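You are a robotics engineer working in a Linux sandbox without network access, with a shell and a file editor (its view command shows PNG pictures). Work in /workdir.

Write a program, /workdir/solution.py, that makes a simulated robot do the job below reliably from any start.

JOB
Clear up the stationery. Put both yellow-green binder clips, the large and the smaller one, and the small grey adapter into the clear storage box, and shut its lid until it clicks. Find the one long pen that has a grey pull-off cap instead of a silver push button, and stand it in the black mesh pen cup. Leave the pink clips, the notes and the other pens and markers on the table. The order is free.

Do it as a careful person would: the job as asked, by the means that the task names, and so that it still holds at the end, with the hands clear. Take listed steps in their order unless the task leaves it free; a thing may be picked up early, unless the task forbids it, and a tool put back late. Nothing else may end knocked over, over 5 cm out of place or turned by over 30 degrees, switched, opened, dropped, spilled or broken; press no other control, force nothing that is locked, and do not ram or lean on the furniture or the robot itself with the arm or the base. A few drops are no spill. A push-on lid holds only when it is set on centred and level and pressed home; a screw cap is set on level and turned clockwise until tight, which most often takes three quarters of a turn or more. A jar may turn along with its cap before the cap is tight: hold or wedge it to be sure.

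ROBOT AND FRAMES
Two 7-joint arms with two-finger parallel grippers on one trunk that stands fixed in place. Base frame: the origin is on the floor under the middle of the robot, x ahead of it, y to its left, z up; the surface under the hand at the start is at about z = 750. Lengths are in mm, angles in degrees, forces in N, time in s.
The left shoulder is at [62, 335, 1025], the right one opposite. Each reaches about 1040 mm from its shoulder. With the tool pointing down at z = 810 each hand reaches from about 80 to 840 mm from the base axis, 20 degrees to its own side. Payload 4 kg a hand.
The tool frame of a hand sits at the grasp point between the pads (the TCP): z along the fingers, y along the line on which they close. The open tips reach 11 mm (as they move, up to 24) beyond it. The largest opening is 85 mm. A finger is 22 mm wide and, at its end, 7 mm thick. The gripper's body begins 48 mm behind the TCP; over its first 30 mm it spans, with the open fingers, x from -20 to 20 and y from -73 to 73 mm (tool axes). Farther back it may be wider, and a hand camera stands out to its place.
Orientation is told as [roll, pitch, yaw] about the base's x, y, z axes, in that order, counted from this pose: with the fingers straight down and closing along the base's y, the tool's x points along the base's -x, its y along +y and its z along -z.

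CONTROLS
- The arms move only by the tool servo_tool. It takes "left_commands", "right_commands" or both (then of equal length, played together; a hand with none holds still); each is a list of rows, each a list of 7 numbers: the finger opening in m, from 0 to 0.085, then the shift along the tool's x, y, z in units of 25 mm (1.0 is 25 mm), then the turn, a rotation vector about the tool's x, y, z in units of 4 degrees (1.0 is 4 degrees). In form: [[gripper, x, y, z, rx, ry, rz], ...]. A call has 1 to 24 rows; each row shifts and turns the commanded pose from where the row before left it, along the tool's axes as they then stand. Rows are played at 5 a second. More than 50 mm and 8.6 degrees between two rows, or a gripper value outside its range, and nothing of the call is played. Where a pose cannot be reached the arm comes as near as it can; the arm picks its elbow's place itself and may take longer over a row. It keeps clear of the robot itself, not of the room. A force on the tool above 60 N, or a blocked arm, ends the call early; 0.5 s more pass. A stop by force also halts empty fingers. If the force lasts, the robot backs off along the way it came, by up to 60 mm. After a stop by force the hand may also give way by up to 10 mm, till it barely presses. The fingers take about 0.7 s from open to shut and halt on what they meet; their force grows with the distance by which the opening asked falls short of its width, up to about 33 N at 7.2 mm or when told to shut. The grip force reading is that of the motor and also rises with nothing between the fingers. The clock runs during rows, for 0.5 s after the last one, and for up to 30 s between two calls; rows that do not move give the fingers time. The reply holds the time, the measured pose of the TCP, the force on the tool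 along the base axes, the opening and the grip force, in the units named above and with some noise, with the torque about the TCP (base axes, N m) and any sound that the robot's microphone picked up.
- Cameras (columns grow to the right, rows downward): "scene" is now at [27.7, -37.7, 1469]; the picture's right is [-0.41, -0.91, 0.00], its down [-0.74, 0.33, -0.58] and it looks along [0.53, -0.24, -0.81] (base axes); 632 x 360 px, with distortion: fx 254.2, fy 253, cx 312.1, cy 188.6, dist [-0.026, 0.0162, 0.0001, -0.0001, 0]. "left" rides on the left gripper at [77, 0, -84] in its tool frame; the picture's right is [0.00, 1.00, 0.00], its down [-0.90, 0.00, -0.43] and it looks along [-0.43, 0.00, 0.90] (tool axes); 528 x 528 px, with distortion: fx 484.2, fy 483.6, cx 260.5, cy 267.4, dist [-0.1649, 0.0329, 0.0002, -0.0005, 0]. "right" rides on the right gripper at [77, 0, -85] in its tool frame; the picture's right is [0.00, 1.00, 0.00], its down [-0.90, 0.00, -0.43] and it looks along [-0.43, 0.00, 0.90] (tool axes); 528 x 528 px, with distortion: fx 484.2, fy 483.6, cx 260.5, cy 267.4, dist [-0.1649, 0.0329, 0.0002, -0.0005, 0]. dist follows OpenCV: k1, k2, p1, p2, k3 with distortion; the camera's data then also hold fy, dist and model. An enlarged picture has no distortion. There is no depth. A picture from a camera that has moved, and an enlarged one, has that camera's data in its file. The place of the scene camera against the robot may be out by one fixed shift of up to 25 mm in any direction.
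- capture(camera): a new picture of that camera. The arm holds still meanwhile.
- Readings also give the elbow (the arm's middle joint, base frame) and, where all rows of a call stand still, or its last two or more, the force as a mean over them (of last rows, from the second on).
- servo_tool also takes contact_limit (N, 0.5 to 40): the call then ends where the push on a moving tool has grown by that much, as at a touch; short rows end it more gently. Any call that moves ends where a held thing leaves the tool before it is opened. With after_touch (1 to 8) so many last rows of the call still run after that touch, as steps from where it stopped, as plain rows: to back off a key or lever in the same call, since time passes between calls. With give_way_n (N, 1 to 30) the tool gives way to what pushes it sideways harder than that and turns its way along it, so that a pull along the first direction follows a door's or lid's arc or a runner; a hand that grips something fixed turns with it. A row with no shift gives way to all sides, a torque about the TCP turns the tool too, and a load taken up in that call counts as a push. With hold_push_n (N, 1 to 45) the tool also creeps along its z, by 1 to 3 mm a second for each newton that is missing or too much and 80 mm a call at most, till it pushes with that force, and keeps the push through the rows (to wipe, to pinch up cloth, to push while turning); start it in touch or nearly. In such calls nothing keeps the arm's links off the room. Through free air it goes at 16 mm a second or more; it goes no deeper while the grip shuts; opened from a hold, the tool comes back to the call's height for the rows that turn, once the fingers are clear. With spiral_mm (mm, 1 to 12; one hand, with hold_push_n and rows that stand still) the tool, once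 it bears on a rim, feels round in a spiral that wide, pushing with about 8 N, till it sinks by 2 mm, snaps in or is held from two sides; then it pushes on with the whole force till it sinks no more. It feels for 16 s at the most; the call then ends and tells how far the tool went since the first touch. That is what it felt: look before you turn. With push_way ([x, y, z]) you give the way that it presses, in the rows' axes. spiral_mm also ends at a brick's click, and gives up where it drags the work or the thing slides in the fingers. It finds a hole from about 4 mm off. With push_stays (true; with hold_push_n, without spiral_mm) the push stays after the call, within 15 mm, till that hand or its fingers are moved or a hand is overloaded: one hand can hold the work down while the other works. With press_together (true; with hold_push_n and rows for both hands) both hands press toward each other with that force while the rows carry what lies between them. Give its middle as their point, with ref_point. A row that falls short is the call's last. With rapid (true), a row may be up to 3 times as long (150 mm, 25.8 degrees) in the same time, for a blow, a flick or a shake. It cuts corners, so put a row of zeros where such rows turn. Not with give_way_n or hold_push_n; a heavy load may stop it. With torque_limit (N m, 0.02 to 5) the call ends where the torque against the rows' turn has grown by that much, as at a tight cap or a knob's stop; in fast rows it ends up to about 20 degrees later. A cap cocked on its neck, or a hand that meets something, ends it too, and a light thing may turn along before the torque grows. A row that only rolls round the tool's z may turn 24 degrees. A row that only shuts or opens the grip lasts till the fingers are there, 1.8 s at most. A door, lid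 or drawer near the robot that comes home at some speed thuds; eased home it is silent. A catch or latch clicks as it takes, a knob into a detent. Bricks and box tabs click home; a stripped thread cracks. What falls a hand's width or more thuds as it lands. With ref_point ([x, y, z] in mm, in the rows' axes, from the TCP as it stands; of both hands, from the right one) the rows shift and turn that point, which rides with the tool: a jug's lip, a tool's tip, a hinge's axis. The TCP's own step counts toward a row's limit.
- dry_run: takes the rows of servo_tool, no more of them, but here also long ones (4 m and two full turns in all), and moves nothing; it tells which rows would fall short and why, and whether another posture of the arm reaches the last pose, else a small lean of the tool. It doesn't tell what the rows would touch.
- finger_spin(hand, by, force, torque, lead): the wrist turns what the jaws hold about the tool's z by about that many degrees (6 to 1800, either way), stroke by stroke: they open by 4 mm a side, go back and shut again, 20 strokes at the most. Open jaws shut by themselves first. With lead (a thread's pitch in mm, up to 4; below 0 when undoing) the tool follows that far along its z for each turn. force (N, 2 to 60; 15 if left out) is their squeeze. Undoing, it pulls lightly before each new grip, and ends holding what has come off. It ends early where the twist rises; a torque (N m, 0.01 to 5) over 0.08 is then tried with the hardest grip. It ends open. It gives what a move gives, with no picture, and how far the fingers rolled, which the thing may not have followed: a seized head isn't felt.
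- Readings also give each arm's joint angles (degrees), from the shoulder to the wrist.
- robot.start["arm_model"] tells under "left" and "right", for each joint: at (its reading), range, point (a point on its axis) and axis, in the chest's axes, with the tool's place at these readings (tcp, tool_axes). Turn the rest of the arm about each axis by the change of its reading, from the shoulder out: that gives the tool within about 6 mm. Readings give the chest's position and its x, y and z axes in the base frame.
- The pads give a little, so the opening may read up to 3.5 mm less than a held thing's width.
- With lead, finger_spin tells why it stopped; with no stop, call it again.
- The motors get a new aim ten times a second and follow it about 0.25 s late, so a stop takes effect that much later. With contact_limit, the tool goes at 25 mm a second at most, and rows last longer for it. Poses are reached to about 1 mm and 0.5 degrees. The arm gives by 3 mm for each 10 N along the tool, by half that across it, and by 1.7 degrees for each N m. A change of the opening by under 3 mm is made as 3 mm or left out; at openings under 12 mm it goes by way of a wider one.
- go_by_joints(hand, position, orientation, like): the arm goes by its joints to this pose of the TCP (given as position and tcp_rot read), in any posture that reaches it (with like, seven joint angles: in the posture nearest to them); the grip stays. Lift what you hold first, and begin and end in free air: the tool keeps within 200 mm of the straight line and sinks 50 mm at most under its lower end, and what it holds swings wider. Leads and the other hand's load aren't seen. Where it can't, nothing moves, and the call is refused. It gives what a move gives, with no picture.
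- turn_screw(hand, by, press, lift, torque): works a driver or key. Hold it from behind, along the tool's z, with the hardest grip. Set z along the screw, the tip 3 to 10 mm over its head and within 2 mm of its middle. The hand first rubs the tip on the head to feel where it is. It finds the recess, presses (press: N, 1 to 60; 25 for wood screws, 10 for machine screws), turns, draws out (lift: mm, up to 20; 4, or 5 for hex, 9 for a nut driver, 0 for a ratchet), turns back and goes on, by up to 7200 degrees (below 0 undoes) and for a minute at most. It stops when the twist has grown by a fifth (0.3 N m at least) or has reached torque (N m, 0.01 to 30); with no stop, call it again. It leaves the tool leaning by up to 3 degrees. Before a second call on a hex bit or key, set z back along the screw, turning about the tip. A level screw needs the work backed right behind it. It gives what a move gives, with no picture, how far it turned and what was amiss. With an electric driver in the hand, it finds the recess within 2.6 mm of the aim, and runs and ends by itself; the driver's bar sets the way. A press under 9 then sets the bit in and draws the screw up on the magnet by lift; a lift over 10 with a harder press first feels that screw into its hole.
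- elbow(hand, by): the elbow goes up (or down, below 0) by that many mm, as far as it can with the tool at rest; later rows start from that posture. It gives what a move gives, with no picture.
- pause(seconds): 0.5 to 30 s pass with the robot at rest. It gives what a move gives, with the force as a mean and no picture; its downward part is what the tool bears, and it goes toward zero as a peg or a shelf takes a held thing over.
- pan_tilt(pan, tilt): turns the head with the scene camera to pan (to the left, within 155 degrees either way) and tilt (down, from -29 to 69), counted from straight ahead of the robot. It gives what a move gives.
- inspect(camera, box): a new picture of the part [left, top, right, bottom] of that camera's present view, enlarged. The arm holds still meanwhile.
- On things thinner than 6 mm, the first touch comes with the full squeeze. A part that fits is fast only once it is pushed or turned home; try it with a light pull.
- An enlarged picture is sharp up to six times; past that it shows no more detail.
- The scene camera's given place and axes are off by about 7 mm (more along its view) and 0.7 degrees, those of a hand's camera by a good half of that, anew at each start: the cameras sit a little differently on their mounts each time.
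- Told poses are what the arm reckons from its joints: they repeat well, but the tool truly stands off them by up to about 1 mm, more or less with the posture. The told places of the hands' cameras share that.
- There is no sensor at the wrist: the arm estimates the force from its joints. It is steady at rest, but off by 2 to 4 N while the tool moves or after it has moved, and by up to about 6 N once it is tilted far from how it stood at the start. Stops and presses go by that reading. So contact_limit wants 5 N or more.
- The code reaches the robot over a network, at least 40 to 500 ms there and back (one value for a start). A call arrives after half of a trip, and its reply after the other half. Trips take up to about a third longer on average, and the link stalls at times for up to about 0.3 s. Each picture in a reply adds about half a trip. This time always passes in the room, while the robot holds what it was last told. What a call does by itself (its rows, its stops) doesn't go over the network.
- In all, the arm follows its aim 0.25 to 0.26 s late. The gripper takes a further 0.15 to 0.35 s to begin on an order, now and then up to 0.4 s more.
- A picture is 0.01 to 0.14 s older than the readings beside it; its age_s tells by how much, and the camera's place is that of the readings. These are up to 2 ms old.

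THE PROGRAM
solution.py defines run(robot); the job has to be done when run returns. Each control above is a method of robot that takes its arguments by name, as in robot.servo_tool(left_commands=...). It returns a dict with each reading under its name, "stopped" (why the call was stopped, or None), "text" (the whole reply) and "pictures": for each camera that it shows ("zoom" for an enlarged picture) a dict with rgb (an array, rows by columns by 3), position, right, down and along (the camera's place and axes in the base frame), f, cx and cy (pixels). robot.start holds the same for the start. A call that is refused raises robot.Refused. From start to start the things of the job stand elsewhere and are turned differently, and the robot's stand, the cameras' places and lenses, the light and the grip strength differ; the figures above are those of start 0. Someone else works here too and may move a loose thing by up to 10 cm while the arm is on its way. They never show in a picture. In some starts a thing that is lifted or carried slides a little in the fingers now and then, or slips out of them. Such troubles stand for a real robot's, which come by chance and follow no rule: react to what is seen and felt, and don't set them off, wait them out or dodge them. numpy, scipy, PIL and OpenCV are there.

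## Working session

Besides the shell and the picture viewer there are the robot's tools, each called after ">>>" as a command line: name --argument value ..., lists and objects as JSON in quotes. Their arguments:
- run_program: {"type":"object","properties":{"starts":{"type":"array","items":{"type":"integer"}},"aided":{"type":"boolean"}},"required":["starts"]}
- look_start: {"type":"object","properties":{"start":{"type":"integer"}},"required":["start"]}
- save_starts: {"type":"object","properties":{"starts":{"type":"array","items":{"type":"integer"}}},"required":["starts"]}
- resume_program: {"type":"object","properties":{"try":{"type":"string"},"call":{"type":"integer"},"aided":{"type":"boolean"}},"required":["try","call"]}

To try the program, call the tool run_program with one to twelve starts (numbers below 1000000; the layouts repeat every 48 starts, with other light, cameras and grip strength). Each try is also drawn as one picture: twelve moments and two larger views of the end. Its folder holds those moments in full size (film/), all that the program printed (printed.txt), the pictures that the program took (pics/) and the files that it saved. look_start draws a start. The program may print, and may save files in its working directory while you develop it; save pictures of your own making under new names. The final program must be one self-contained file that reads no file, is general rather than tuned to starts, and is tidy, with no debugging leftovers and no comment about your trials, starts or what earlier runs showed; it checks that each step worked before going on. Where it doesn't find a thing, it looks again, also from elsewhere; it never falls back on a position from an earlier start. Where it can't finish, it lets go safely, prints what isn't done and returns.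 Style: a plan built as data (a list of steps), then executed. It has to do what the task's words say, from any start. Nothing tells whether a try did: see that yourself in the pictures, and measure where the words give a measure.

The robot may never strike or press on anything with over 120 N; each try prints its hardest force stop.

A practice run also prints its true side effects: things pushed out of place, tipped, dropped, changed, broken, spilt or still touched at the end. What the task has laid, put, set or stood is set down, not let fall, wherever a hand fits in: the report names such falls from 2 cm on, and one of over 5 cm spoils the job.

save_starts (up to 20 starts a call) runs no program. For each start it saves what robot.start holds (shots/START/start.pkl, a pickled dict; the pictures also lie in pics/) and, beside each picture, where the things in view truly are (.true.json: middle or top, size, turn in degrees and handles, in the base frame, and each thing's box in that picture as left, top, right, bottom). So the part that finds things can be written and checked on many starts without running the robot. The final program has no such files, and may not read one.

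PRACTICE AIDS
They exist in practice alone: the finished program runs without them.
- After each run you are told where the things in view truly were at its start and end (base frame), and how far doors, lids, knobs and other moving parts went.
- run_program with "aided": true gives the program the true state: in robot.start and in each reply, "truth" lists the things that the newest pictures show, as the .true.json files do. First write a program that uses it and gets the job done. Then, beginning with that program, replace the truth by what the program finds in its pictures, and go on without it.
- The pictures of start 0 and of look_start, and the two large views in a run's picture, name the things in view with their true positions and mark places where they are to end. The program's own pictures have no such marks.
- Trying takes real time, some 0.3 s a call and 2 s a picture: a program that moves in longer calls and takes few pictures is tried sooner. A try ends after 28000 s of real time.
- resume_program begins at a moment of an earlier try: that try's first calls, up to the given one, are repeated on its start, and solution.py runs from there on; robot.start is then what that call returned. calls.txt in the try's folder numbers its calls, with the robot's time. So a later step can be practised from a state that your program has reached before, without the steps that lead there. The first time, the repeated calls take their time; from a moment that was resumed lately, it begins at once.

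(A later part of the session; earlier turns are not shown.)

```bash
cd /workdir; cat src/f_job.py
```

```text
# --------------------------------------------------------------------------- moving and looking

FEELING = {"step": 20.0, "contact_limit": 12.0}


class Hands:
    """The robot at its table: moves that keep clear of what is known to stand there, and pictures."""

    def __init__(self, robot):
        self.robot, self.room = robot, Planner()
        self.arms = [Arm(robot, side) for side in ("left", "right")]
        self.scene_camera, self.scene_shift = None, None
        self.dropped_at = None
        for arm in self.arms:
            self.view_of(arm, robot.start["pictures"][arm.side])

    def holder(self):
        return next((arm for arm in self.arms if arm.load), None)

    def move(self, arm, poses, **options):
        """Follows the poses; returns why the move ended early, unless that was the loss of what the hand held."""
        stop, arm.parked = arm.follow(poses, **options), False
        if arm.load and arm.read("width") < 2.0:
            arm.load, self.dropped_at = None, arm.pose.point[:2]
            raise Trouble("the thing slipped out of the fingers")
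        return stop

    def move_freely(self, arm, poses, **options):
        stop = self.move(arm, poses, **options)
        if stop:
            raise Trouble(f"the {arm.side} arm stopped on its way ({stop})")

    def back_out(self, arm):
        way, arm.way_out = [pose for pose in arm.way_out if pose.point[2] > arm.pose.point[2] + 1], []
        for n, pose in enumerate(way):
            arm.way_out = way[n:]
            self.move_freely(arm, [pose], step=35.0 if n else 15.0)
        arm.way_out = []

    def travel(self, arm, goal):
        """Takes the hand out of where it is, over everything, and down to the goal."""
        def over(pose, extra=0.0):
            return arm.eased(pose.moved(max(0.0, self.room.ceiling() + extra - lowest(pose, arm.balls())) * UP))

        self.back_out(arm)
        way = [over(pose) for pose in [arm.pose, *arm.sweep(over(arm.pose), over(goal))]]
        if not arm.can_follow(way + [goal]):
            log('cannot follow',arm.side,[p.point for p in way]) #DBG
            self.move_freely(arm, [over(arm.pose, 70.0)])
            if not arm.swing(over(goal, 70.0)):
                raise Trouble(f"the {arm.side} arm found no way there")
            way = way[-1:]
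        if way[-1].point[2] < goal.point[2] + 15:
            self.move_freely(arm, way + [goal])
        else:
            self.move_freely(arm, way)
            self.move_freely(arm, [goal], **FEELING)

    def park(self, arm):
        if not arm.parked:
            self.travel(arm, Pose(np.array([430.0, 540.0 * arm.outward, 1100.0]), aim(-50.0 * arm.outward)))
            arm.straighten()
            arm.parked = True

    def go(self, arm, goal):
        self.park(self.arms[arm is self.arms[0]])
        try:
            self.travel(arm, goal)
        except Trouble:
            arm.missed.append(goal)
            raise

    def approach(self, way):
        """Goes along the way as far as its last pose but one."""
        arm = way.arm
        log('approach',arm.side,way.poses[-1].point,np.array(unaim(way.poses[-1].axes)),'cost',way.cost,'open',way.opening,'t',arm.reply['clock']) #DBG
        self.back_out(arm)
        arm.opening = 0.0 if arm.load else way.opening
        self.go(arm, way.poses[0])
        arm.way_out = way.poses[-2::-1]
        self.move_freely(arm, way.poses[1:-1], **FEELING)

    def lower(self, way, tolerance):
        """Goes the last piece of the way by feel; a touch is fine within the tolerance of the goal."""
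        way.arm.pose = way.arm.measured()
        stop = self.move(way.arm, way.poses[-1:], step=5.0, contact_limit=9.0)
        short = way.arm.measured().point[2] - way.poses[-1].point[2]
        log('lowered',stop,way.arm.measured().point-way.poses[-1].point,way.arm.read('force'),'w',way.arm.read('width')) #DBG
        if stop and short > tolerance:
            raise Trouble(f"the hand met something {short:.0f} mm above its goal")

    def release(self, way):
        way.arm.load = None
        way.arm.grip(way.opening)
        self.back_out(way.arm)

    def view_of(self, arm, picture):
        """The hand's picture as a view; the open fingers in it tell where the camera really sits."""
        pose = arm.measured()
        if arm.read("width") > FULL_OPENING - 1.5 and arm.camera_trust < 0.85:
            shift, trust = camera_shift(View(picture), pose)
            if trust > arm.camera_trust and length(shift) < 16:
                arm.camera_shift, arm.camera_trust = shift, trust
            log('camera',arm.side,shift,trust) #DBG
        view = View(picture, pose.axes @ arm.camera_shift)
        view.hide(pose, arm.balls())
        return view

    def picture(self, arm):
        reply = self.robot.capture(camera=arm.side)
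        log_truth(reply, arm) #DBG
        return self.view_of(arm, reply["pictures"][arm.side])

    def look(self, target, distance, arms=None, **wishes):
        """A picture of the target from the camera of the hand that holds something, or else of the best placed one."""
        arms = [self.holder()] if self.holder() else arms or self.arms
        ways = [self.room.look(arm, target, distance, **wishes) for arm in arms]
        way = cheapest(replace(way, cost=way.cost + 25 * way.arm.parked) for way in ways if way)
        if way is None:
            raise Trouble("no hand camera reaches a view of that place")
        self.back_out(way.arm)
        way.arm.opening = 0.0 if way.arm.load else FULL_OPENING
        self.go(way.arm, way.poses[0])
        return self.picture(way.arm)

    def survey(self):
        """Enlarged pictures of the whole table from the head, with the arms out of the way."""
        for arm in self.arms:
            self.park(arm)
        if self.scene_camera is None:
            self.robot.pan_tilt(pan=0.0, tilt=52.0)
            self.scene_camera = View(self.robot.capture(camera="scene")["pictures"]["scene"])
        near, far = (190, 560), (520, 1150)
        parts = [(near, (-560, -130)), (near, (-190, 240)), (near, (180, 610)), (far, (-560, 60)), (far, (-20, 610))]
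        return [self.zoom(np.array(list(product(x, y, (TABLE, TABLE + 50))))) for x, y in parts]

    def zoom(self, points):
        pixels = np.clip(self.scene_camera.project(points), 0, np.array(self.scene_camera.hidden.shape[::-1]) - 1)
        reply = self.robot.inspect(camera="scene", box=[int(v) for v in (*pixels.min(0), *pixels.max(0))])
        log_truth(reply) #DBG
        return self.scene_view(reply["pictures"]["zoom"])

    def scene_view(self, picture):
        return View(picture, unsure=True) if self.scene_shift is None else View(picture, self.scene_shift)


# --------------------------------------------------------------------------- the job

@dataclass(frozen=True)
class Kind:
    """A kind of loose thing: how it is found, how many there are, where it goes, how the fingers lean for it."""
    name: str
    find: object
    count: int
    destination: object
    pitch: float = 0.0


CLIPS = Kind("yellow-green clip", find_clips, 2, Planner.into_box)
ADAPTERS = Kind("adapter", find_adapters, 1, Planner.into_box)
PENS = Kind("capped pen", find_pens, 1, Planner.into_cup, 37.5)
HAND_OVER_COST, EASY_SWING_COST = 120.0, 45.0


class Job(Hands):
    def __init__(self, robot):
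        super().__init__(robot)
        self.scene, self.table, self.box_home = [], None, None
        self.expected, self.emptied = {}, []

    def search_places(self):
        """Places that together cover the table, those that box, lid and cup may hide coming first."""
        hiding = [solid.mean(0)[:2] for thing in (self.room.box, self.room.cup) if thing for solid in thing.solids()]
        rows = [[(x, y) for y in range(-380, 450, 200)] for x in (340, 570, 800)]
        behind = [xy + 70 * unit(bearing(xy))[:2] for xy in hiding]
        return np.array(behind + rows[0] + rows[1][::-1] + rows[2], float)

    def search(self, find, name):
        for xy in self.search_places():
            seen = find([self.look(at_height(xy, TABLE + 50), 480)], around(xy, 320))
            if seen:
                return seen
        raise Missing(f"the {name} is nowhere to be seen")

    def look_at_box(self, afresh=False, lid=None):
        """Measures the box with a hand camera, and its lid's angle if that is in doubt; `lid` is the likeliest one.

        With `afresh`, the box may stand any way round, and two views in a row have to agree on it.
        """
        eyes = []
        for distance, slant in ((460, 15), (520, 35), (580, 15), (460, 35)):
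            box = self.room.box
            middle = box.frame.place([0.4 * box.lid, 0, 60])
            view = self.look(middle, distance, slant=slant, avoid=eyes)
            eyes.append(view.position)
            seen = find_box([view], around(middle, 330), None if afresh else box)
            if seen:
                if box.lid not in Box.AT_REST:
                    seen.lid = lid_angle(view, seen, lid or box.lid)
                self.room.box = seen
                log('box',self.room.box) #DBG
                if not afresh or seen.apart_from(box) < 90:
                    return
        raise Trouble("the box is not where it stood")

    def look_at_cup(self):
        cup, eyes = self.room.cup or self.search(find_cup, "pen cup"), []
        for distance, slant in ((330, 25), (380, 35), (420, 10)):
            view = self.look(cup.frame.place([0, 0, 50]), distance, slant=slant, avoid=eyes)
            eyes.append(view.position)
            self.room.cup = find_cup([view], around(cup.xy, 190), cup)
            if self.room.cup:
                return
        raise Trouble("the pen cup is not where it stood")

    def find_the_box(self):
        """Finds the box, at first from the head and else from the hands; it then shows how the head's camera is off."""
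        rough = None
        if not self.scene:
            self.scene = self.survey()
            rough, self.room.cup = find_box(self.scene, WORK_AREA), find_cup(self.scene, WORK_AREA)
        self.room.box = rough or self.search(find_box, "box")
        self.look_at_box(afresh=True)
        shift = self.room.box.frame.point - (rough or self.room.box).frame.point
        self.scene_shift = shift * (length(shift) < 75)
        self.scene = [self.scene_view(view.data) for view in self.scene]
        log('scene shift',shift,self.room.cup) #DBG

    def on_table(self, kind, views, area, cell, least):
        """The things of this kind that the views show within reach and outside the box, the surest first."""
        things = [thing for thing in kind.find(views, area, cell)
                  if 230 < thing.xy[0] < 960 and not self.room.box.holds(thing.xy)]
        log('see',kind.name,[(t.xy,round(t.yaw),t.shape.height,round(t.score,2)) for t in things]) #DBG
        return sorted((thing for thing in things if thing.score > least), key=lambda thing: -thing.score)

    def likely_places(self, kind):
        """Where to look for a thing, the likeliest places first."""
        if kind in self.expected:
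            yield self.expected.pop(kind)
        if self.dropped_at is not None:
            xy, self.dropped_at, self.scene = self.dropped_at, None, []
            yield xy
        for thing in self.on_table(kind, self.scene, WORK_AREA, 1.0, 0.25) if self.scene else []:
            if not any(length(thing.xy - xy) < 30 for xy in self.emptied):
                yield thing.xy
        self.scene, self.emptied = self.survey(), []
        yield from (thing.xy for thing in self.on_table(kind, self.scene, WORK_AREA, 1.0, 0.08)[:3])
        yield from self.search_places()

    def look_for(self, kind, xy):
        """A close look round this place, and another one if the thing shows only at the picture's side."""
        for _ in range(2):
            arms = [arm for arm in self.arms if kind.pitch == 0 or arm.outward > 0]
            view = self.look(at_height(xy, TABLE + 5), 260, arms)
            things = self.on_table(kind, [view], around(xy, 190), 0.6, 0.25)
            if not things:
                return None
            thing = max(things, key=lambda thing: thing.score - length(thing.xy - xy) / 300)
            self.table = free_room([view], around(thing.xy, 130), 1.0)
            if length(thing.xy - xy) < 60:
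                break
            xy = thing.xy
        return thing

    def locate(self, kind):
        for xy in self.likely_places(kind):
            thing = self.look_for(kind, xy)
            if thing:
                self.expected[kind] = thing.xy
                return thing
        raise Missing(f"no {kind.name} is to be seen on the table")

    def plan_grasp(self, kind, thing, arms):
        """The best way to take the thing, with an eye on getting it to its place."""
        ways = []
        for way in filter(None, (self.room.grasp(arm, thing, self.table, kind.pitch) for arm in arms)):
            onward = kind.destination(self.room, way.arm, Load.gripped(thing, way))
            later = min(onward.cost if onward else np.inf, HAND_OVER_COST)
            ways.append(replace(way, cost=way.cost + later + 6 * way.arm.parked))
        return cheapest(ways)

    def draw_out(self, kind, thing):
        """Slides a thing that the fingers cannot get round into the open, under their tips."""
        way = cheapest(self.room.drag(arm, thing) for arm in self.arms)
        if way is None:
            raise Trouble(f"no hand gets at the {kind.name}")
        arm, shift = way.arm, way.onward[0].point - way.poses[-1].point
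        self.approach(way)
        self.move(arm, [way.poses[-1].moved(-5 * UP)], step=1.2, contact_limit=6.0)
        log('drag',arm.measured().point-way.poses[-1].point,arm.read('force'),shift) #DBG
        arm.way_out = [pose.moved(shift) for pose in arm.way_out]
        self.expected[kind] = thing.xy + shift[:2]
        self.move_freely(arm, [arm.pose.moved(shift)], step=6.0)

    def take(self, kind):
        """Finds a thing of this kind, makes sure of it from just above, and lifts it."""
        thing, drawn, unconfirmed = self.locate(kind), 0, None
        for _ in range(6):
            way = self.plan_grasp(kind, thing, self.arms)
            if drawn < 2 and (way is None or way.cost > HAND_OVER_COST + 100):
                self.draw_out(kind, thing)
                thing, drawn = self.locate(kind), drawn + 1
                continue
            if way is None:
                break
            self.approach(way)
            near = self.on_table(kind, [self.picture(way.arm)], around(thing.xy, 120), 0.6, 0.0)
            seen = min(near, key=lambda other: length(other.xy - thing.xy), default=None)
            spin = (seen.yaw - thing.yaw + 90) % 180 - 90 if seen else 0.0
            if seen and length(seen.xy - thing.xy) < 9 and abs(spin) < 14:
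                place = thing.frame.local(way.poses[-1].point) * [1, 0, 0]
                shift = replace(seen, yaw=thing.yaw + spin).frame.place(place) - thing.frame.place(place)
                way.poses[1:] = [pose.moved(shift) for pose in way.poses[1:]]
                log('corrected',seen.xy-thing.xy,spin) #DBG
                return self.grasp(kind, replace(thing, xy=seen.xy), way)
            if unconfirmed is not None and length(unconfirmed - thing.xy) < 5:
                return self.grasp(kind, thing, way)
            unconfirmed, thing = thing.xy, self.locate(kind)
        raise Trouble(f"the hand does not get round the {kind.name}")

    def grasp(self, kind, thing, way):
        arm = way.arm
        self.move_freely(arm, [way.poses[-1].backed(25)], step=10.0)
        self.lower(way, 3.0)
        width = arm.grip(0.0)
        log('grip',width,'of',way.width,arm.read('gripper_force'),arm.read('force')) #DBG
        if not 0.55 * way.width < width < way.width + 5:
            arm.grip(way.opening)
            raise Trouble(f"the fingers closed to {width:.0f} mm, not to the {way.width:.0f} mm of the {kind.name}")
        arm.load = Load.gripped(thing, replace(way, width=width + 1))
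        self.expected.pop(kind, None)
        self.emptied.append(thing.xy)
        self.back_out(arm)

    def set_down(self, arm):
        """Lays what the hand holds on a bare part of the table that both arms reach; returns the place."""
        for xy in OPEN_MIDDLE + [(0, 0), (0, -200), (0, 200)]:
            plan, free = free_room([self.look(at_height(xy, TABLE), 330)], around(xy, 200), 2.0)
            spots, free = plan.points[::10, ::10].reshape(-1, 3), free[::10, ::10].ravel()
            needed = length(arm.load.thing.shape.balls[:, :2]).max() + 8
            costs = 0.1 * length(spots[:, :2] - OPEN_MIDDLE) + 60 * shortfall(free, needed + 40)
            way = self.room.onto_table(arm, arm.load, spots, np.where(free > needed, costs, np.inf))
            if way:
                place = way.poses[-1].place(arm.load.frame.point)[:2]
                self.approach(way)
                self.lower(way, 20.0)
                self.release(way)
                return place
        raise Trouble("there is no bare place to lay the thing down")

    def plan_delivery(self, kind):
        """Takes the thing if no hand has it yet, hands it over by way of the table if need be, and plans its way in."""
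        for handed_over in (False, True):
            if not self.holder():
                self.take(kind)
            arm = self.holder()
            ways = {each: kind.destination(self.room, each, arm.load) for each in self.arms}
            own, best = ways[arm], cheapest(ways.values())
            if own and (handed_over or own.cost < HAND_OVER_COST or own.cost < best.cost + 30):
                return own
            self.expected[kind] = self.set_down(arm)
        raise Trouble(f"no arm gets the {kind.name} to its place")

    def put_into_box(self, kind):
        for _ in range(3):
            way, box = self.plan_delivery(kind), self.room.box
            self.go(way.arm, way.poses[0])
            seen = find_box([self.picture(way.arm)], around(box.xy, 260), box)
            if seen and seen.apart_from(box) < 11:
                break
            self.look_at_box()
            if self.room.box.apart_from(box) < 8:
                break
        self.approach(way)
        self.lower(way, 20.0)
        lying = self.room.box.frame.local(way.arm.pose.place(way.arm.load.balls[:, :3]))
        self.room.stowed = np.vstack([self.room.stowed, lying])
        self.release(way)

    def count_in_box(self, kind):
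        box = self.room.box
        view = self.look(box.frame.place([0, 0, 35]), 300)
        things = kind.find([view], around(box.xy, 150), 0.6)
        log('in box',kind.name,[(t.xy,round(t.yaw),t.shape.height,round(t.score,2)) for t in things]) #DBG
        return sum(box.holds(thing.xy) and thing.score > 0.3 for thing in things)

    def left_on_table(self, kind):
        self.scene, self.emptied = self.survey(), []
        return self.on_table(kind, self.scene, WORK_AREA, 1.0, 0.5)

    def stow(self, kind, number):
        """Sees to it that this number of things of the kind lie in the box; one that slipped may have fallen in."""
        if self.dropped_at is not None and self.count_in_box(kind) >= number:
            self.dropped_at = None
            return
        self.put_into_box(kind)
        if self.count_in_box(kind) < number and len(self.left_on_table(kind)) > kind.count - number:
            raise Trouble(f"the {kind.name} lies on the table, not in the box")

    def slide_box(self, goal):
        """Slides the open box to the goal by one of its walls."""
        way = cheapest(self.room.box_slide(arm, goal) for arm in self.arms)
        if way is None:
            raise Trouble("no hand gets hold of the box")
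        arm = way.arm
        self.approach(way)
        self.lower(way, 4.0)
        width = arm.grip(0.0)
        log('wall grip',width,arm.read('force')) #DBG
        if 1.0 < width < 12.0:
            self.move(arm, way.onward, step=6.0, step_angle=2.0, contact_limit=12.0)
            arm.way_out = [arm.pose.backed(45), arm.pose.backed(110)]
            self.room.box = goal
        self.release(way)
        self.look_at_box()
        if self.room.box.apart_from(goal) > 20:
            raise Trouble("the box did not follow the hand")

    def plan_swing(self, box, until):
        return cheapest(replace(self.room, box=box).lid_swing(arm, until) for arm in self.arms)

    def swing(self, until):
        """Swings the lid toward shut with the shut fingers, as far as this angle."""
        way = self.plan_swing(self.room.box, until)
        if way is None:
            raise Trouble("no hand gets behind the lid")
        arm, outward = way.arm, replace(self.room.box, lid=until).lid_frame.axes[:, 2]
        self.approach(way)
        self.move_freely(arm, way.poses[-1:], step=5.0, contact_limit=10.0)
        self.room.box = replace(self.room.box, lid=Box.UPRIGHT)
        self.move(arm, way.onward, step=5.0, step_angle=3.0, contact_limit=14.0)
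        arm.way_out = [arm.pose.moved(12 * outward + 2 * UP), arm.pose.backed(70).moved(12 * outward + 15 * UP)]
        log('swung',arm.read('force')) #DBG
        self.look_at_box(lid=until)
        if self.room.box.lid > until + 30:
            raise Trouble(f"the lid still stands open by {self.room.box.lid:.0f} degrees")

    def turn_box_handy(self):
        """Turns the box a little where its lid lies too far off for a hand to get well behind it."""
        self.look_at_box()
        box = self.box_home = self.room.box if self.box_home is None else replace(self.box_home, lid=self.room.box.lid)
        for spin in (0, 20, -20, 30, -30, 42, -42):
            turned = replace(box, yaw=box.yaw + spin)
            way = self.plan_swing(turned, Box.AJAR)
            if way and way.cost < EASY_SWING_COST - 8 * bool(spin):
                if turned.apart_from(self.room.box) > 20:
                    self.slide_box(turned)
                return
        raise Trouble("no hand gets behind the lid")

    def swing_lid(self):
        """Swings the lid onto its catch; a box that is out of its place goes back while the lid stands upright."""
        for _ in range(5):
            if self.room.box.lid <= Box.AJAR:
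                return
            if self.room.box.apart_from(self.box_home) < 30:
                self.swing(Box.AJAR)
            elif self.room.box.lid > Box.UPRIGHT + 30:
                self.swing(Box.UPRIGHT)
            else:
                self.slide_box(replace(self.box_home, lid=self.room.box.lid))
        raise Trouble("the lid does not come down")

    def press_lid(self):
        """Presses the lid near its catch, harder and harder, until it clicks home."""
        self.swing_lid()
        way = cheapest(self.room.lid_press(arm) for arm in self.arms)
        if way is None:
            raise Trouble("no hand reaches the lid's catch")
        arm, way.arm.heard = way.arm, []
        self.approach(way)
        self.move(arm, [way.poses[-1].moved(-24 * UP)], step=4.0, contact_limit=10.0)
        touch = arm.pose
        for _ in range(24):
            push = length(arm.read("force"))
            height = arm.measured().place(pad_corners(0.0))[:, 2].min() - TABLE - Box.HINGE_HEIGHT - Box.LID_TOP
            home = -5 < height < 2.5 and (push > 18 or any("click" in sound for sound in arm.heard))
            log('press',arm.read('force'),height,home) #DBG
            if home or push > 48 or height < -7 or self.move(arm, [arm.pose.moved(-3.5 * UP)], give=90.0):
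                break
        self.move(arm, [touch.moved(10 * UP)], step=10.0)
        self.back_out(arm)
        if not home:
            self.room.box = replace(self.room.box, lid=Box.UPRIGHT)
            self.look_at_box()
            raise Trouble(f"no click at {push:.0f} N, with the lid {height:.0f} mm above its seat")

    def stand_pen(self):
        """Stands the pen on the cup's floor, and makes sure that it is off the table."""
        if self.room.cup is None:
            self.look_at_cup()
        self.plan_delivery(PENS)
        self.look_at_cup()
        way = self.plan_delivery(PENS)
        self.approach(way)
        self.lower(way, 20.0)
        self.release(replace(way, opening=36.0))
        if not all(self.room.cup.in_front_of(pen.xy, self.scene[0].position) for pen in self.left_on_table(PENS)):
            raise Trouble("the pen lies on the table, not in the cup")

    def let_go(self):
        """Lays down whatever a hand still holds."""
        if self.holder():
            self.set_down(self.holder())

    def withdraw(self):
        self.let_go()
        for arm in self.arms:
            self.park(arm)


# --------------------------------------------------------------------------- the plan

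@dataclass(frozen=True)
class Step:
    name: str
    action: object
    arguments: tuple = ()
    needs: tuple = ()
    tries: int = 6


FIND_BOX = Step("find the box", Job.find_the_box, tries=3)
FIND_CUP = Step("find the pen cup", Job.look_at_cup, tries=3)
TURN_BOX = Step("bring the lid within reach", Job.turn_box_handy, needs=(FIND_BOX,), tries=3)
SWING_LID = Step("swing the lid over", Job.swing_lid, needs=(TURN_BOX,), tries=4)
PLAN = [
    FIND_BOX,
    FIND_CUP,
    Step("put one yellow-green clip into the box", Job.stow, (CLIPS, 1), needs=(FIND_BOX,)),
    Step("put the other yellow-green clip into the box", Job.stow, (CLIPS, 2), needs=(FIND_BOX,)),
    Step("put the adapter into the box", Job.stow, (ADAPTERS, 1), needs=(FIND_BOX,)),
    TURN_BOX,
    SWING_LID,
    Step("press the lid shut", Job.press_lid, needs=(SWING_LID,), tries=3),
    Step("stand the capped pen in the cup", Job.stand_pen, needs=(FIND_BOX, FIND_CUP)),
    Step("take the hands clear", Job.withdraw, tries=3),
]
LET_GO = Step("lay down what the hand holds", Job.let_go, tries=2)


def attempt(job, step):
    """Repeats a step until it ends without trouble; returns whether it did."""
    log('== STEP',step.name,max(a.reply['clock'] for a in job.arms)) #DBG
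    for _ in range(step.tries):
        try:
            step.action(job, *step.arguments)
            return True
        except (Trouble, job.robot.Refused) as trouble:
            print(f"{step.name}: {trouble}")
            log('TROUBLE',step.name,trouble) #DBG
            if isinstance(trouble, Missing):
                break
    return False


def run(robot):
    job, done = Job(robot), []
    for step in PLAN:
        if all(need in done for need in step.needs) and attempt(job, step):
            done.append(step)
        else:
            attempt(job, LET_GO)
    missing = [step.name for step in PLAN if step not in done]
    print("Not done: " + "; ".join(missing) if missing else "Done.")

LAST={} #DBG
def log_truth(reply,arm=None): #DBG
    T=reply.get('truth',[]) #DBG
    for t in T: #DBG
        n=t['name'] #DBG
        if n=='medium binder clip' and not any(u['name']=='medium green clip jaw' and length(np.array(u['centre'])-t['centre'])<10 for u in T): continue #DBG
        if n in('large binder clip','medium binder clip','adapter','capped pen','pen cup','storage box','storage box lid'): #DBG
            v=np.array([*t['centre'],t.get('yaw',t.get('now',0)),t.get('tilt',0)],float) #DBG
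            if n not in LAST or np.abs(v-LAST[n]).max()>2.5: #DBG
                log('   TRUTH',reply.get('clock',''),n,v,*(('in tool',arm.measured().local(v[:3]),'model',arm.load.frame.place([0,0,5])) if arm and arm.load and v[2]>765 and n not in('pen cup','storage box','storage box lid') else ())); LAST[n]=v #DBG
```

```bash
cd /workdir; cat src/d_vision.py
```

```text
# --------------------------------------------------------------------------- seeing

WORK_AREA = ((190.0, 1130.0), (-560.0, 620.0))
OPEN_MIDDLE = np.array([480.0, -40.0])


class View:
    """A picture with its camera, whose height may be `unsure`; `hidden` marks the robot's own fingers."""

    def __init__(self, picture, shift=np.zeros(3), unsure=False):
        self.data, self.unsure = picture, unsure
        self.position = np.array(picture["position"], float) + shift
        self.axes = np.array([picture["right"], picture["down"], picture["along"]], float).T
        self.log = np.log(np.asarray(picture["rgb"], np.float32) + 8)
        self.hidden = np.zeros(self.log.shape[:2], np.uint8)

    def project(self, points):
        x, y, z = np.moveaxis((points - self.position) @ self.axes, -1, 0)
        z = np.maximum(z, 1.0)
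        x, y = np.clip(x / z, -1.3, 1.3), np.clip(y / z, -1.3, 1.3)
        k1, k2, p1, p2, k3 = self.data.get("dist", np.zeros(5))
        r = x * x + y * y
        radial = 1 + r * (k1 + r * (k2 + r * k3))
        x, y = x * radial + 2 * p1 * x * y + p2 * (r + 2 * x * x), y * radial + p1 * (r + 2 * y * y) + 2 * p2 * x * y
        f = self.data["f"]
        return np.stack([f * x + self.data["cx"], self.data.get("fy", f) * y + self.data["cy"]], -1)

    def margin(self, pixels):
        """How far these pixels lie inside the picture; below zero where it shows nothing of the room."""
        rows, columns = self.hidden.shape
        inside = np.minimum(pixels, [columns - 1, rows - 1] - pixels).min(-1)
        x, y = np.moveaxis(np.clip(pixels, 0, [columns - 1, rows - 1]).astype(int), -1, 0)
        return np.where(self.hidden[y, x], -1.0, inside)

    def hide(self, pose, balls):
        centres = pose.place(balls[:, :3])
        depths = (centres - self.position) @ self.axes[:, 2]
        for pixel, depth, radius in zip(self.project(centres), depths, balls[:, 3]):
            if depth > 45:
                size = int(self.data["f"] * (1.2 * radius + 2) / depth)
                cv2.circle(self.hidden, tuple(pixel.astype(int)), size, 1, -1)


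def pick_up(image, pixels):
    pixels = pixels.astype(np.float32)
    return cv2.remap(image, pixels[..., 0], pixels[..., 1], cv2.INTER_LINEAR, borderMode=cv2.BORDER_REPLICATE)


class PlanView:
    """The views laid flat on a level plane: rows run along x, columns along y."""

    def __init__(self, views, z, area, cell):
        self.origin, self.cell = np.array([area[0][0], area[1][0]]), cell
        x, y = np.meshgrid(np.arange(*area[0], cell), np.arange(*area[1], cell), indexing="ij")
        self.points = np.stack([x, y, np.full_like(x, z)], -1)
        self.log, best = np.zeros(x.shape + (3,), np.float32), np.zeros(x.shape)
        for view in views:
            pixels = view.project(self.points)
            margin = view.margin(pixels)
            pixel_size = (view.position[2] - z) / view.data["f"]
            image = cv2.GaussianBlur(view.log, (0, 0), max(0.5, 0.4 * cell / pixel_size))
            self.log[margin > best] = pick_up(image, pixels)[margin > best]
            best = np.maximum(best, margin)
        self.seen = best > 0
        if self.seen.any():
            self.log[~self.seen] = np.median(self.log[self.seen], 0)

    def xy(self, row, column):
        return self.origin + self.cell * np.array([row, column], float)

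    def read(self, image, points):
        cells = (np.asarray(points)[..., :2] - self.origin) / self.cell
        return ndimage.map_coordinates(image, np.moveaxis(cells, -1, 0), order=1, mode="nearest")

    def disc(self, diameter):
        size = int(diameter / self.cell) | 1
        return cv2.getStructuringElement(cv2.MORPH_ELLIPSE, (size, size))


def around(xy, reach):
    return [(xy[0] - reach, xy[0] + reach), (xy[1] - reach, xy[1] + reach)]


def silhouette(view, solids, spacing):
    """Points on the joint outline of convex solids, as weights of their corners, with outward normals."""
    corners = [view.project(solid).astype(np.float32) for solid in solids]
    hulls = [cv2.convexHull(c, returnPoints=False)[:, 0] for c in corners]
    offsets = np.cumsum([0] + [len(c) for c in corners])
    weights, normals = [], []
    for n, (pixels, hull) in enumerate(zip(corners, hulls)):
        ring = np.append(hull, hull[0])
        run = np.append(0, np.cumsum(length(np.diff(pixels[ring], axis=0))))
        for place in np.interp(np.arange(0, run[-1], spacing), run, np.arange(len(ring))):
            side = min(int(place), len(hull) - 1)
            a, b, t = ring[side], ring[side + 1], place - side
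            edge = pixels[b] - pixels[a]
            normal = np.array([edge[1], -edge[0]]) / (length(edge) + 1e-9)
            beside = tuple(map(float, pixels[a] + t * edge + 3 * normal))
            if all(cv2.pointPolygonTest(c[h], beside, False) < 0 for c, h in zip(corners, hulls)):
                weight = np.zeros(offsets[-1])
                weight[offsets[n] + a], weight[offsets[n] + b] = 1 - t, t
                weights.append(weight)
                normals.append(normal)
    return np.reshape(weights, (-1, offsets[-1])), np.reshape(normals, (-1, 2))


def fit_silhouette(views, solids_at, guess, shade, searches=(10, 6, 3, 2), contrast=0.04):
    """Moves a model until its outline lies on edges where `shade` falls outward.

    `shade` holds weights for the log colours; None takes any edge.
    Returns the model's parameters and the share of its visible outline that found an edge.
    """
    images = [cv2.GaussianBlur(v.log @ np.float32(shade or (1 / 3,) * 3), (0, 0), 0.9) for v in views]
    values, share = np.array(guess, float), 0.0
    for search in searches:
        steps = np.arange(-search - 1, search + 1.01, 0.5)
        corners = [np.vstack(solids_at(values + nudge)) for nudge in np.vstack([0 * values, 0.1 * np.eye(len(values))])]
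        slopes, offsets, found = [], [], []
        for view, image in zip(views, images):
            weights, normals = silhouette(view, solids_at(values), 5.0)
            pixels = [view.project(weights @ c) for c in corners]
            line = pixels[0][:, None] + steps[:, None] * normals[:, None]
            shown = view.margin(line).min(1) > 0
            if shown.any():
                profile = pick_up(image, line[shown])
                fall = (profile[:, :-4] - profile[:, 4:]) / 2
                fall = np.maximum(fall, 0) if shade else np.abs(fall)
                best = (np.sqrt(fall) * np.exp(-0.3 * (steps[2:-2] / search) ** 2)).argmax(1)
                offsets.append(steps[2:-2][best])
                found.append(fall[np.arange(len(best)), best] > contrast)
                slopes.append(np.stack([((p - pixels[0]) * normals).sum(1)[shown] / 0.1 for p in pixels[1:]], 1))
        if not found or np.concatenate(found).sum() < 30:
            return values, 0.0
        slopes, offsets, found = np.vstack(slopes), np.concatenate(offsets), np.concatenate(found)
        change = np.zeros(len(values))
        for _ in range(8):
            trust = found / (1 + ((offsets - slopes @ change) / (0.3 * search + 0.3)) ** 2) ** 2
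            change = np.linalg.solve(slopes.T * trust @ slopes + 0.3 * np.eye(len(values)), slopes.T * trust @ offsets)
        values += change
        share = np.mean(found & (np.abs(offsets - slopes @ change) < 1.6))
    return values, share


def camera_shift(view, pose):
    """How far the hand camera truly sits from its given place (tool axes), from where it sees the open fingers."""
    tip, half = tip_reach(FULL_OPENING), FULL_OPENING / 2
    pad, back = outline(11, 18.7, 4, 0) + [0, tip - 18.7, 0], outline(7, 20, 3, 0) + [0, tip - 27, 0]
    solids = [np.array([(x, side * (half + y), z) for x, z, _ in shape for y in faces])
              for shape, faces in ((pad, (0, 7)), (back, (7, 13.5))) for side in (-1, 1)]
    fits = [fit_silhouette([view], lambda shift: [pose.place(s - shift) for s in solids], guess, None, (14, 8, 4, 2, 2))
            for guess in product((-3, 3), (-3, 3), (0,))]
    return max(fits, key=lambda fit: fit[1])


def peaks(score, count, apart):
    """The cells of the highest values that lie some cells apart."""
    score = score.copy()
    for _ in range(count):
        row, column = np.unravel_index(score.argmax(), score.shape)
        yield row, column, score[row, column]
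        score[max(0, row - apart):row + apart, max(0, column - apart):column + apart] = -np.inf


def edge_directions(plan):
    """The plan's edges as complex numbers: twice the normal's angle, and a size up to one."""
    along_x, along_y = (ndimage.gaussian_filter(plan.log[..., 2], 0.8, order=order) for order in ((1, 0), (0, 1)))
    slope = along_x + 1j * along_y
    return slope ** 2 / (np.abs(slope) ** 2 + 0.025 ** 2) * ndimage.binary_erosion(plan.seen, iterations=3)


def outline_match(edges, cell, yaw, half_u, half_v):
    """For each cell, the share of a box-shaped outline round it that lies on edges."""
    u, v = np.mgrid[-55:56, -55:56] * cell
    c, s, _ = unit(yaw)
    rim = rounded_rectangle(u * c + v * s, v * c - u * s, half_u, half_v, 26)
    normal = sum(1j ** axis * np.gradient(rim, cell, axis=axis) for axis in (0, 1))
    pattern = normal ** 2 * np.exp(-0.5 * (rim / 2.5) ** 2)
    return sum(cv2.filter2D(np.float32(part(edges)), -1, np.float32(part(pattern)), borderType=cv2.BORDER_CONSTANT)
               for part in (np.real, np.imag)) / np.abs(pattern).sum()


def box_guesses(views, area, last):
    """Places and turns at which the outlines of a box's floor, its rim and the open lid beside that lie on edges."""
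    top, bottom = (PlanView(views, TABLE + z, area, 2.5) for z in (Box.HINGE_HEIGHT, 1.0))
    top_edges, bottom_edges = edge_directions(top), edge_directions(bottom)
    allowed, matches = length(top.points[..., :2] - last.xy) < 125 if last else 1.0, []
    for angle in last.yaw + np.arange(-45.0, 46.0, 3.0) if last else np.arange(0.0, 180.0, 3.0):
        rim = outline_match(top_edges, top.cell, angle, 70, 110)
        body = rim + ndimage.maximum_filter(outline_match(bottom_edges, top.cell, angle, 68, 108), 3)
        for yaw in (angle,) if last else (angle, angle - 180.0):
            beside = ndimage.shift(ndimage.maximum_filter(rim, 3), -2 * Box.HALF_U * unit(yaw)[:2] / top.cell, order=0)
            score = (body + beside * (last is None or last.lid != Box.SHUT)) * allowed
            matches += [(match, Box(top.xy(row, column), yaw)) for row, column, match in peaks(score, 3, 20)]
    guesses = []
    for match, box in sorted(matches, key=lambda pair: -pair[0])[:200]:
        if match > 0.5 and all(box.apart_from(other) > 60 for _, other in guesses):
            guesses.append((match, box))
    return guesses[:2 if last else 5]


def find_box(views, area, last=None):
    """The box whose outline fits best, or None; `last` is how it stood before."""
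    def box_at(values, lid):
        return Box(values[:2], wrap(values[2]), lid, values[3])

    eye, unsure = views[0].position, views[0].unsure
    lids = (Box.OPEN,) if last is None else (last.lid,) if last.lid in Box.AT_REST else (last.lid, *Box.AT_REST)
    rises, most_rise = ((-36, -18, 0, 18, 36), 65) if unsure else ((0,), 20)
    fits = []
    for (match, guess), rise, lid in product(box_guesses(views, area, last), rises, lids):
        parts = 2 if lid in Box.AT_REST else 1
        start = guess.xy + (eye[:2] - guess.xy) * rise / (eye[2] - TABLE)
        values, share = fit_silhouette(views, lambda values: box_at(values, lid).solids()[:parts],
                                       [*start, guess.yaw, rise], (0, 0, 1), (8, 5, 3, 2))
        fits.append((match + share, share, box_at(values, lid)))
    merit, share, box = max(fits, key=lambda fit: fit[0], default=(0.0, 0.0, None))
    log('box',*(['merit %.2f share %.2f'%(merit,share),box.xy,box.yaw,box.lid,box.rise,'next',max([f[0] for f in fits if f[2].apart_from(box)>50],default=0.)] if box else [])) #DBG
    if share < 0.5 or merit < (1.2 if last else 1.8 if unsure else 2.3) or abs(box.rise) > most_rise:
        return None
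    return box if unsure else replace(box, rise=0.0)


def lid_angle(view, box, expected):
    """How far the lid stands open, by the edges along its rim; zero where no raised lid shows."""
    def rim_at(values):
        return replace(box, lid=values[0]).solids()[1:]

    guesses = np.arange(Box.FALLS, 186.0, 5.0)
    fits = [fit_silhouette([view], rim_at, [guess], None, (8, 4, 2), 0.025) for guess in guesses]
    merit, angle = max(((share + 0.2 * (abs(angle - expected) < 10)) * (angle > Box.FALLS - 10), angle)
                       for (angle,), share in fits)
    log('lid angle %.0f merit %.2f expected %.0f'%(angle,merit,expected)) #DBG
    return Box.SHUT if merit < 0.75 else Box.OPEN if angle > 172 else angle


def find_cup(views, area, last=None):
    """The pen cup: a dark patch that has the outline of the upright cylinder."""
    plan = PlanView(views, TABLE + Cup.HEIGHT / 2, area, 3.0)
    shade = plan.log.mean(-1)
    dark = np.float32(np.clip(np.percentile(shade, 60) - shade, 0, 0.6))
    inner, outer = (np.float32(plan.disc(size)) for size in (84, 190))
    score = cv2.filter2D(dark, -1, inner / inner.sum()) - cv2.filter2D(dark, -1, outer / outer.sum())
    guesses = [plan.xy(row, column) for row, column, _ in peaks(score, 5, 8)] + ([last.xy] if last else [])
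    fits = [fit_silhouette(views, lambda xy: Cup(xy).solids(), guess, (-0.4, -0.4, -0.2), (24, 14, 8, 4, 2))
            for guess in guesses]
    values, share = max(fits, key=lambda fit: fit[1])
    log('cup',np.round([f[1] for f in fits],2),values) #DBG
    return Cup(values) if share > 0.6 else None


def rectangle_of(plan, patch):
    """The middle, length, width and direction of the smallest rectangle round a patch of cells."""
    middle, sides, angle = cv2.minAreaRect(np.argwhere(patch).astype(np.float32))
    return plan.xy(*middle), *(np.sort(sides)[::-1] + 0.6) * plan.cell, angle + 90.0 * (sides[1] > sides[0])


def patches(plan, shade, core, ring, least, count):
    """Patches whose `shade` stands out from a ring round them, each with that contrast."""
    inner = cv2.erode(shade, plan.disc(core))
    outer, hole = np.float32(plan.disc(ring)), plan.disc(0.75 * ring)
    outer -= np.pad(hole, (len(outer) - len(hole)) // 2)
    contrast = (inner - cv2.filter2D(shade, -1, outer / outer.sum())) * plan.seen
    taken = np.zeros(shade.shape, bool)
    for row, column, height in peaks(contrast, count, int(10 / plan.cell)):
        if height > least and not taken[row, column]:
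            above = np.uint8(shade > inner[row, column] - 0.4 * height)
            labels = cv2.connectedComponents(cv2.morphologyEx(above, cv2.MORPH_OPEN, plan.disc(0.5 * core)))[1]
            patch = labels == labels[row, column]
            if patch.sum() * plan.cell ** 2 < 1600:
                taken |= patch
                yield patch, height


def mean_over(plan, image, thing, along, across):
    """The image's median over a rectangle that is given in the thing's frame."""
    u, v = grid(np.linspace(*along, 9), np.linspace(*across, 5))
    return np.median(plan.read(image, thing.frame.place(np.stack([u, v, 0 * u], -1))))


def find_clips(views, area, cell):
    """The yellow-green clips, each as the wedge whose outline covers its patch of colour best."""
    plan = PlanView(views, TABLE + 6, area, cell)
    green = cv2.GaussianBlur(plan.log @ np.float32([-1, 2, -1]), (0, 0), 0.7 / cell)
    light, eye, clips = plan.log.mean(-1), views[0].position, []
    wires = cv2.dilate(cv2.morphologyEx(light, cv2.MORPH_TOPHAT, plan.disc(7)), plan.disc(5))
    for patch, contrast in patches(plan, np.maximum(green, np.median(green)), 9, 64, 0.1, 6):
        cells = plan.points[patch][:, :2]
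        if len(cells) * cell ** 2 < 150 or np.median((plan.log[..., 1] - plan.log[..., 2])[patch]) < 0.1:
            continue
        fits = []
        for shape, yaw in product((LARGE_CLIP, SMALL_CLIP), np.arange(0.0, 360.0, 3.0)):
            corners = Placed(cells.mean(0), yaw).frame.place(shape.corners)
            flat = eye + (corners - eye) * (TABLE + 6 - eye[2]) / (corners[:, 2:] - eye[2])
            hull = cv2.convexHull(np.float32(flat[:, :2] - cells.mean(0)))[:, 0]
            moments = cv2.moments(hull)
            middle = np.array([moments["m10"], moments["m01"]]) / moments["m00"]
            normals = (np.roll(hull, -1, 0) - hull) @ [[0, -1], [1, 0]]
            inside = ((cells - cells.mean(0) + middle) @ normals.T < (normals * hull).sum(1)).all(1).sum() * cell ** 2
            overlap = inside / (moments["m00"] + len(cells) * cell ** 2 - inside)
            clip, tip = Thing(cells.mean(0) - middle, yaw, shape, overlap), shape.balls[-1, 0]
            handles = mean_over(plan, wires, clip, (0.4 * tip, tip), (-5, 5))
            fits.append((overlap + 0.15 * min(handles / 0.2, 1), clip))
        clip = max(fits, key=lambda fit: fit[0])[1]
        clip.dbg=(round(float(contrast),2),round(float(clip.score),2),len(cells)*cell**2) #DBG
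        clips.append(replace(clip, score=clip.score * min(contrast / 0.2, 1)))
        clips[-1].dbg=clip.dbg #DBG
    return [clip for clip in clips if clip.score > 0.4]


def likeness(*misfits):
    """One for a perfect match, falling with each misfit, which counts in units of its tolerance."""
    return float(np.exp(-0.5 * np.sum(np.square(misfits))))


def find_adapters(views, area, cell):
    """Light grey blocks of the adapter's size, flat or on edge, with a dark plug at one end."""
    adapters = []
    for shape, width, certainty in ((ADAPTER, 18.5, 1.0), (ADAPTER_ON_EDGE, 13.0, 0.8)):
        plan = PlanView(views, TABLE + shape.height - 1, area, cell)
        light = plan.log.mean(-1)
        for patch, contrast in patches(plan, light, 0.65 * width, 46, 0.1, 25):
            xy, long, wide, yaw = rectangle_of(plan, patch)
            red, green, blue = np.median(plan.log[patch], 0)
            ends = [Thing(xy, yaw + flip, shape) for flip in (0, 180)]
            plugs = [mean_over(plan, light, end, (long / 2 + 2, long / 2 + 6), (-width / 5, width / 5)) for end in ends]
            beside = np.median([mean_over(plan, light, end, (-8, 8), (v, v + 5)) for end in ends for v in (16, 24)])
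            fill = patch.sum() * cell ** 2 / (long * wide)
            score = likeness((long - 24.5) / 3.5, (wide - width) / 3, min(fill - 0.82, 0) / 0.1,
                             min(contrast - 0.45, 0) / 0.3, (red - green + 0.04) / 0.08, (green - blue) / 0.1,
                             max(min(plugs) - beside + 0.03, 0) / 0.12)
            adapters.append(replace(ends[int(np.argmin(plugs))], score=certainty * score))
            adapters[-1].dbg=np.round([long,wide,fill,contrast,red-green,green-blue,min(plugs)-beside],2).tolist() #DBG
    return [adapter for adapter in adapters if adapter.score > 0.02
            and not any(other.score > adapter.score and length(other.xy - adapter.xy) < 15 for other in adapters)]


def find_pens(views, area, cell):
    """Pens with a white label between a short black end and a long dark grip and cap, and no silver at either end."""
    plan = PlanView(views, TABLE + 7, area, cell)
    light, pens = plan.log.mean(-1), []
    layers = (light, 2 * (plan.log[..., 0] - plan.log[..., 2]))
    for patch, _ in patches(plan, light, 4, 30, 0.2, 80):
        xy, long, wide, yaw = rectangle_of(plan, patch)
        for flip in (0, 180) if 24 < long < 58 and wide < 15 else ():
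            pen = Thing(xy + 29 * unit(yaw + flip)[:2], yaw + flip, PEN)
            label, dark, distinct = mean_over(plan, light, pen, (-40, -18), (-1.5, 1.5)), [], []
            for span in ((-68, -58), (0, 28), (34, 50), (54, 66)):
                lanes = np.array([[mean_over(plan, layer, pen, span, (v - 0.5, v + 0.5)) for layer in layers]
                                  for v in (-16, 16, *range(-6, 7, 2))])
                distinct.append(min(length(lanes[2:] - table).max() for table in lanes[:2]))
                dark.append(label - np.median(lanes[4:7, 0]))
            pen.dbg=np.round([long,wide,*dark,*distinct],2) #DBG
            pen.score = likeness((long - 39) / 10, min(min(dark) - 0.7, 0) / 0.3,
                                 *(np.minimum(distinct, 0.4) - 0.4) / 0.15)
            pens.append(pen)
    return [pen for pen in pens if pen.score > 0.02]


def free_room(views, area, cell):
    """A plan of the table, and for each of its cells the distance to the nearest thing or edge."""
    plan = PlanView(views, TABLE + 3, area, cell)
    light, tint = plan.log.mean(-1), plan.log - plan.log.mean(-1, keepdims=True)
    bare = plan.seen & (length(cv2.blur(tint, (3, 3)) - np.median(tint[plan.seen], 0)) < 0.11)
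    usual = np.median(light[bare]) if bare.any() else 0.0
    weight = np.float32(bare & (np.abs(light - usual) < 0.5))
    ground = cv2.GaussianBlur(light * weight, (0, 0), 30 / cell) / (cv2.GaussianBlur(weight, (0, 0), 30 / cell) + 1e-6)
    bare &= np.abs(light - ground) < 0.22
    return plan, ndimage.distance_transform_edt(np.pad(bare, 1))[1:-1, 1:-1] * cell
```

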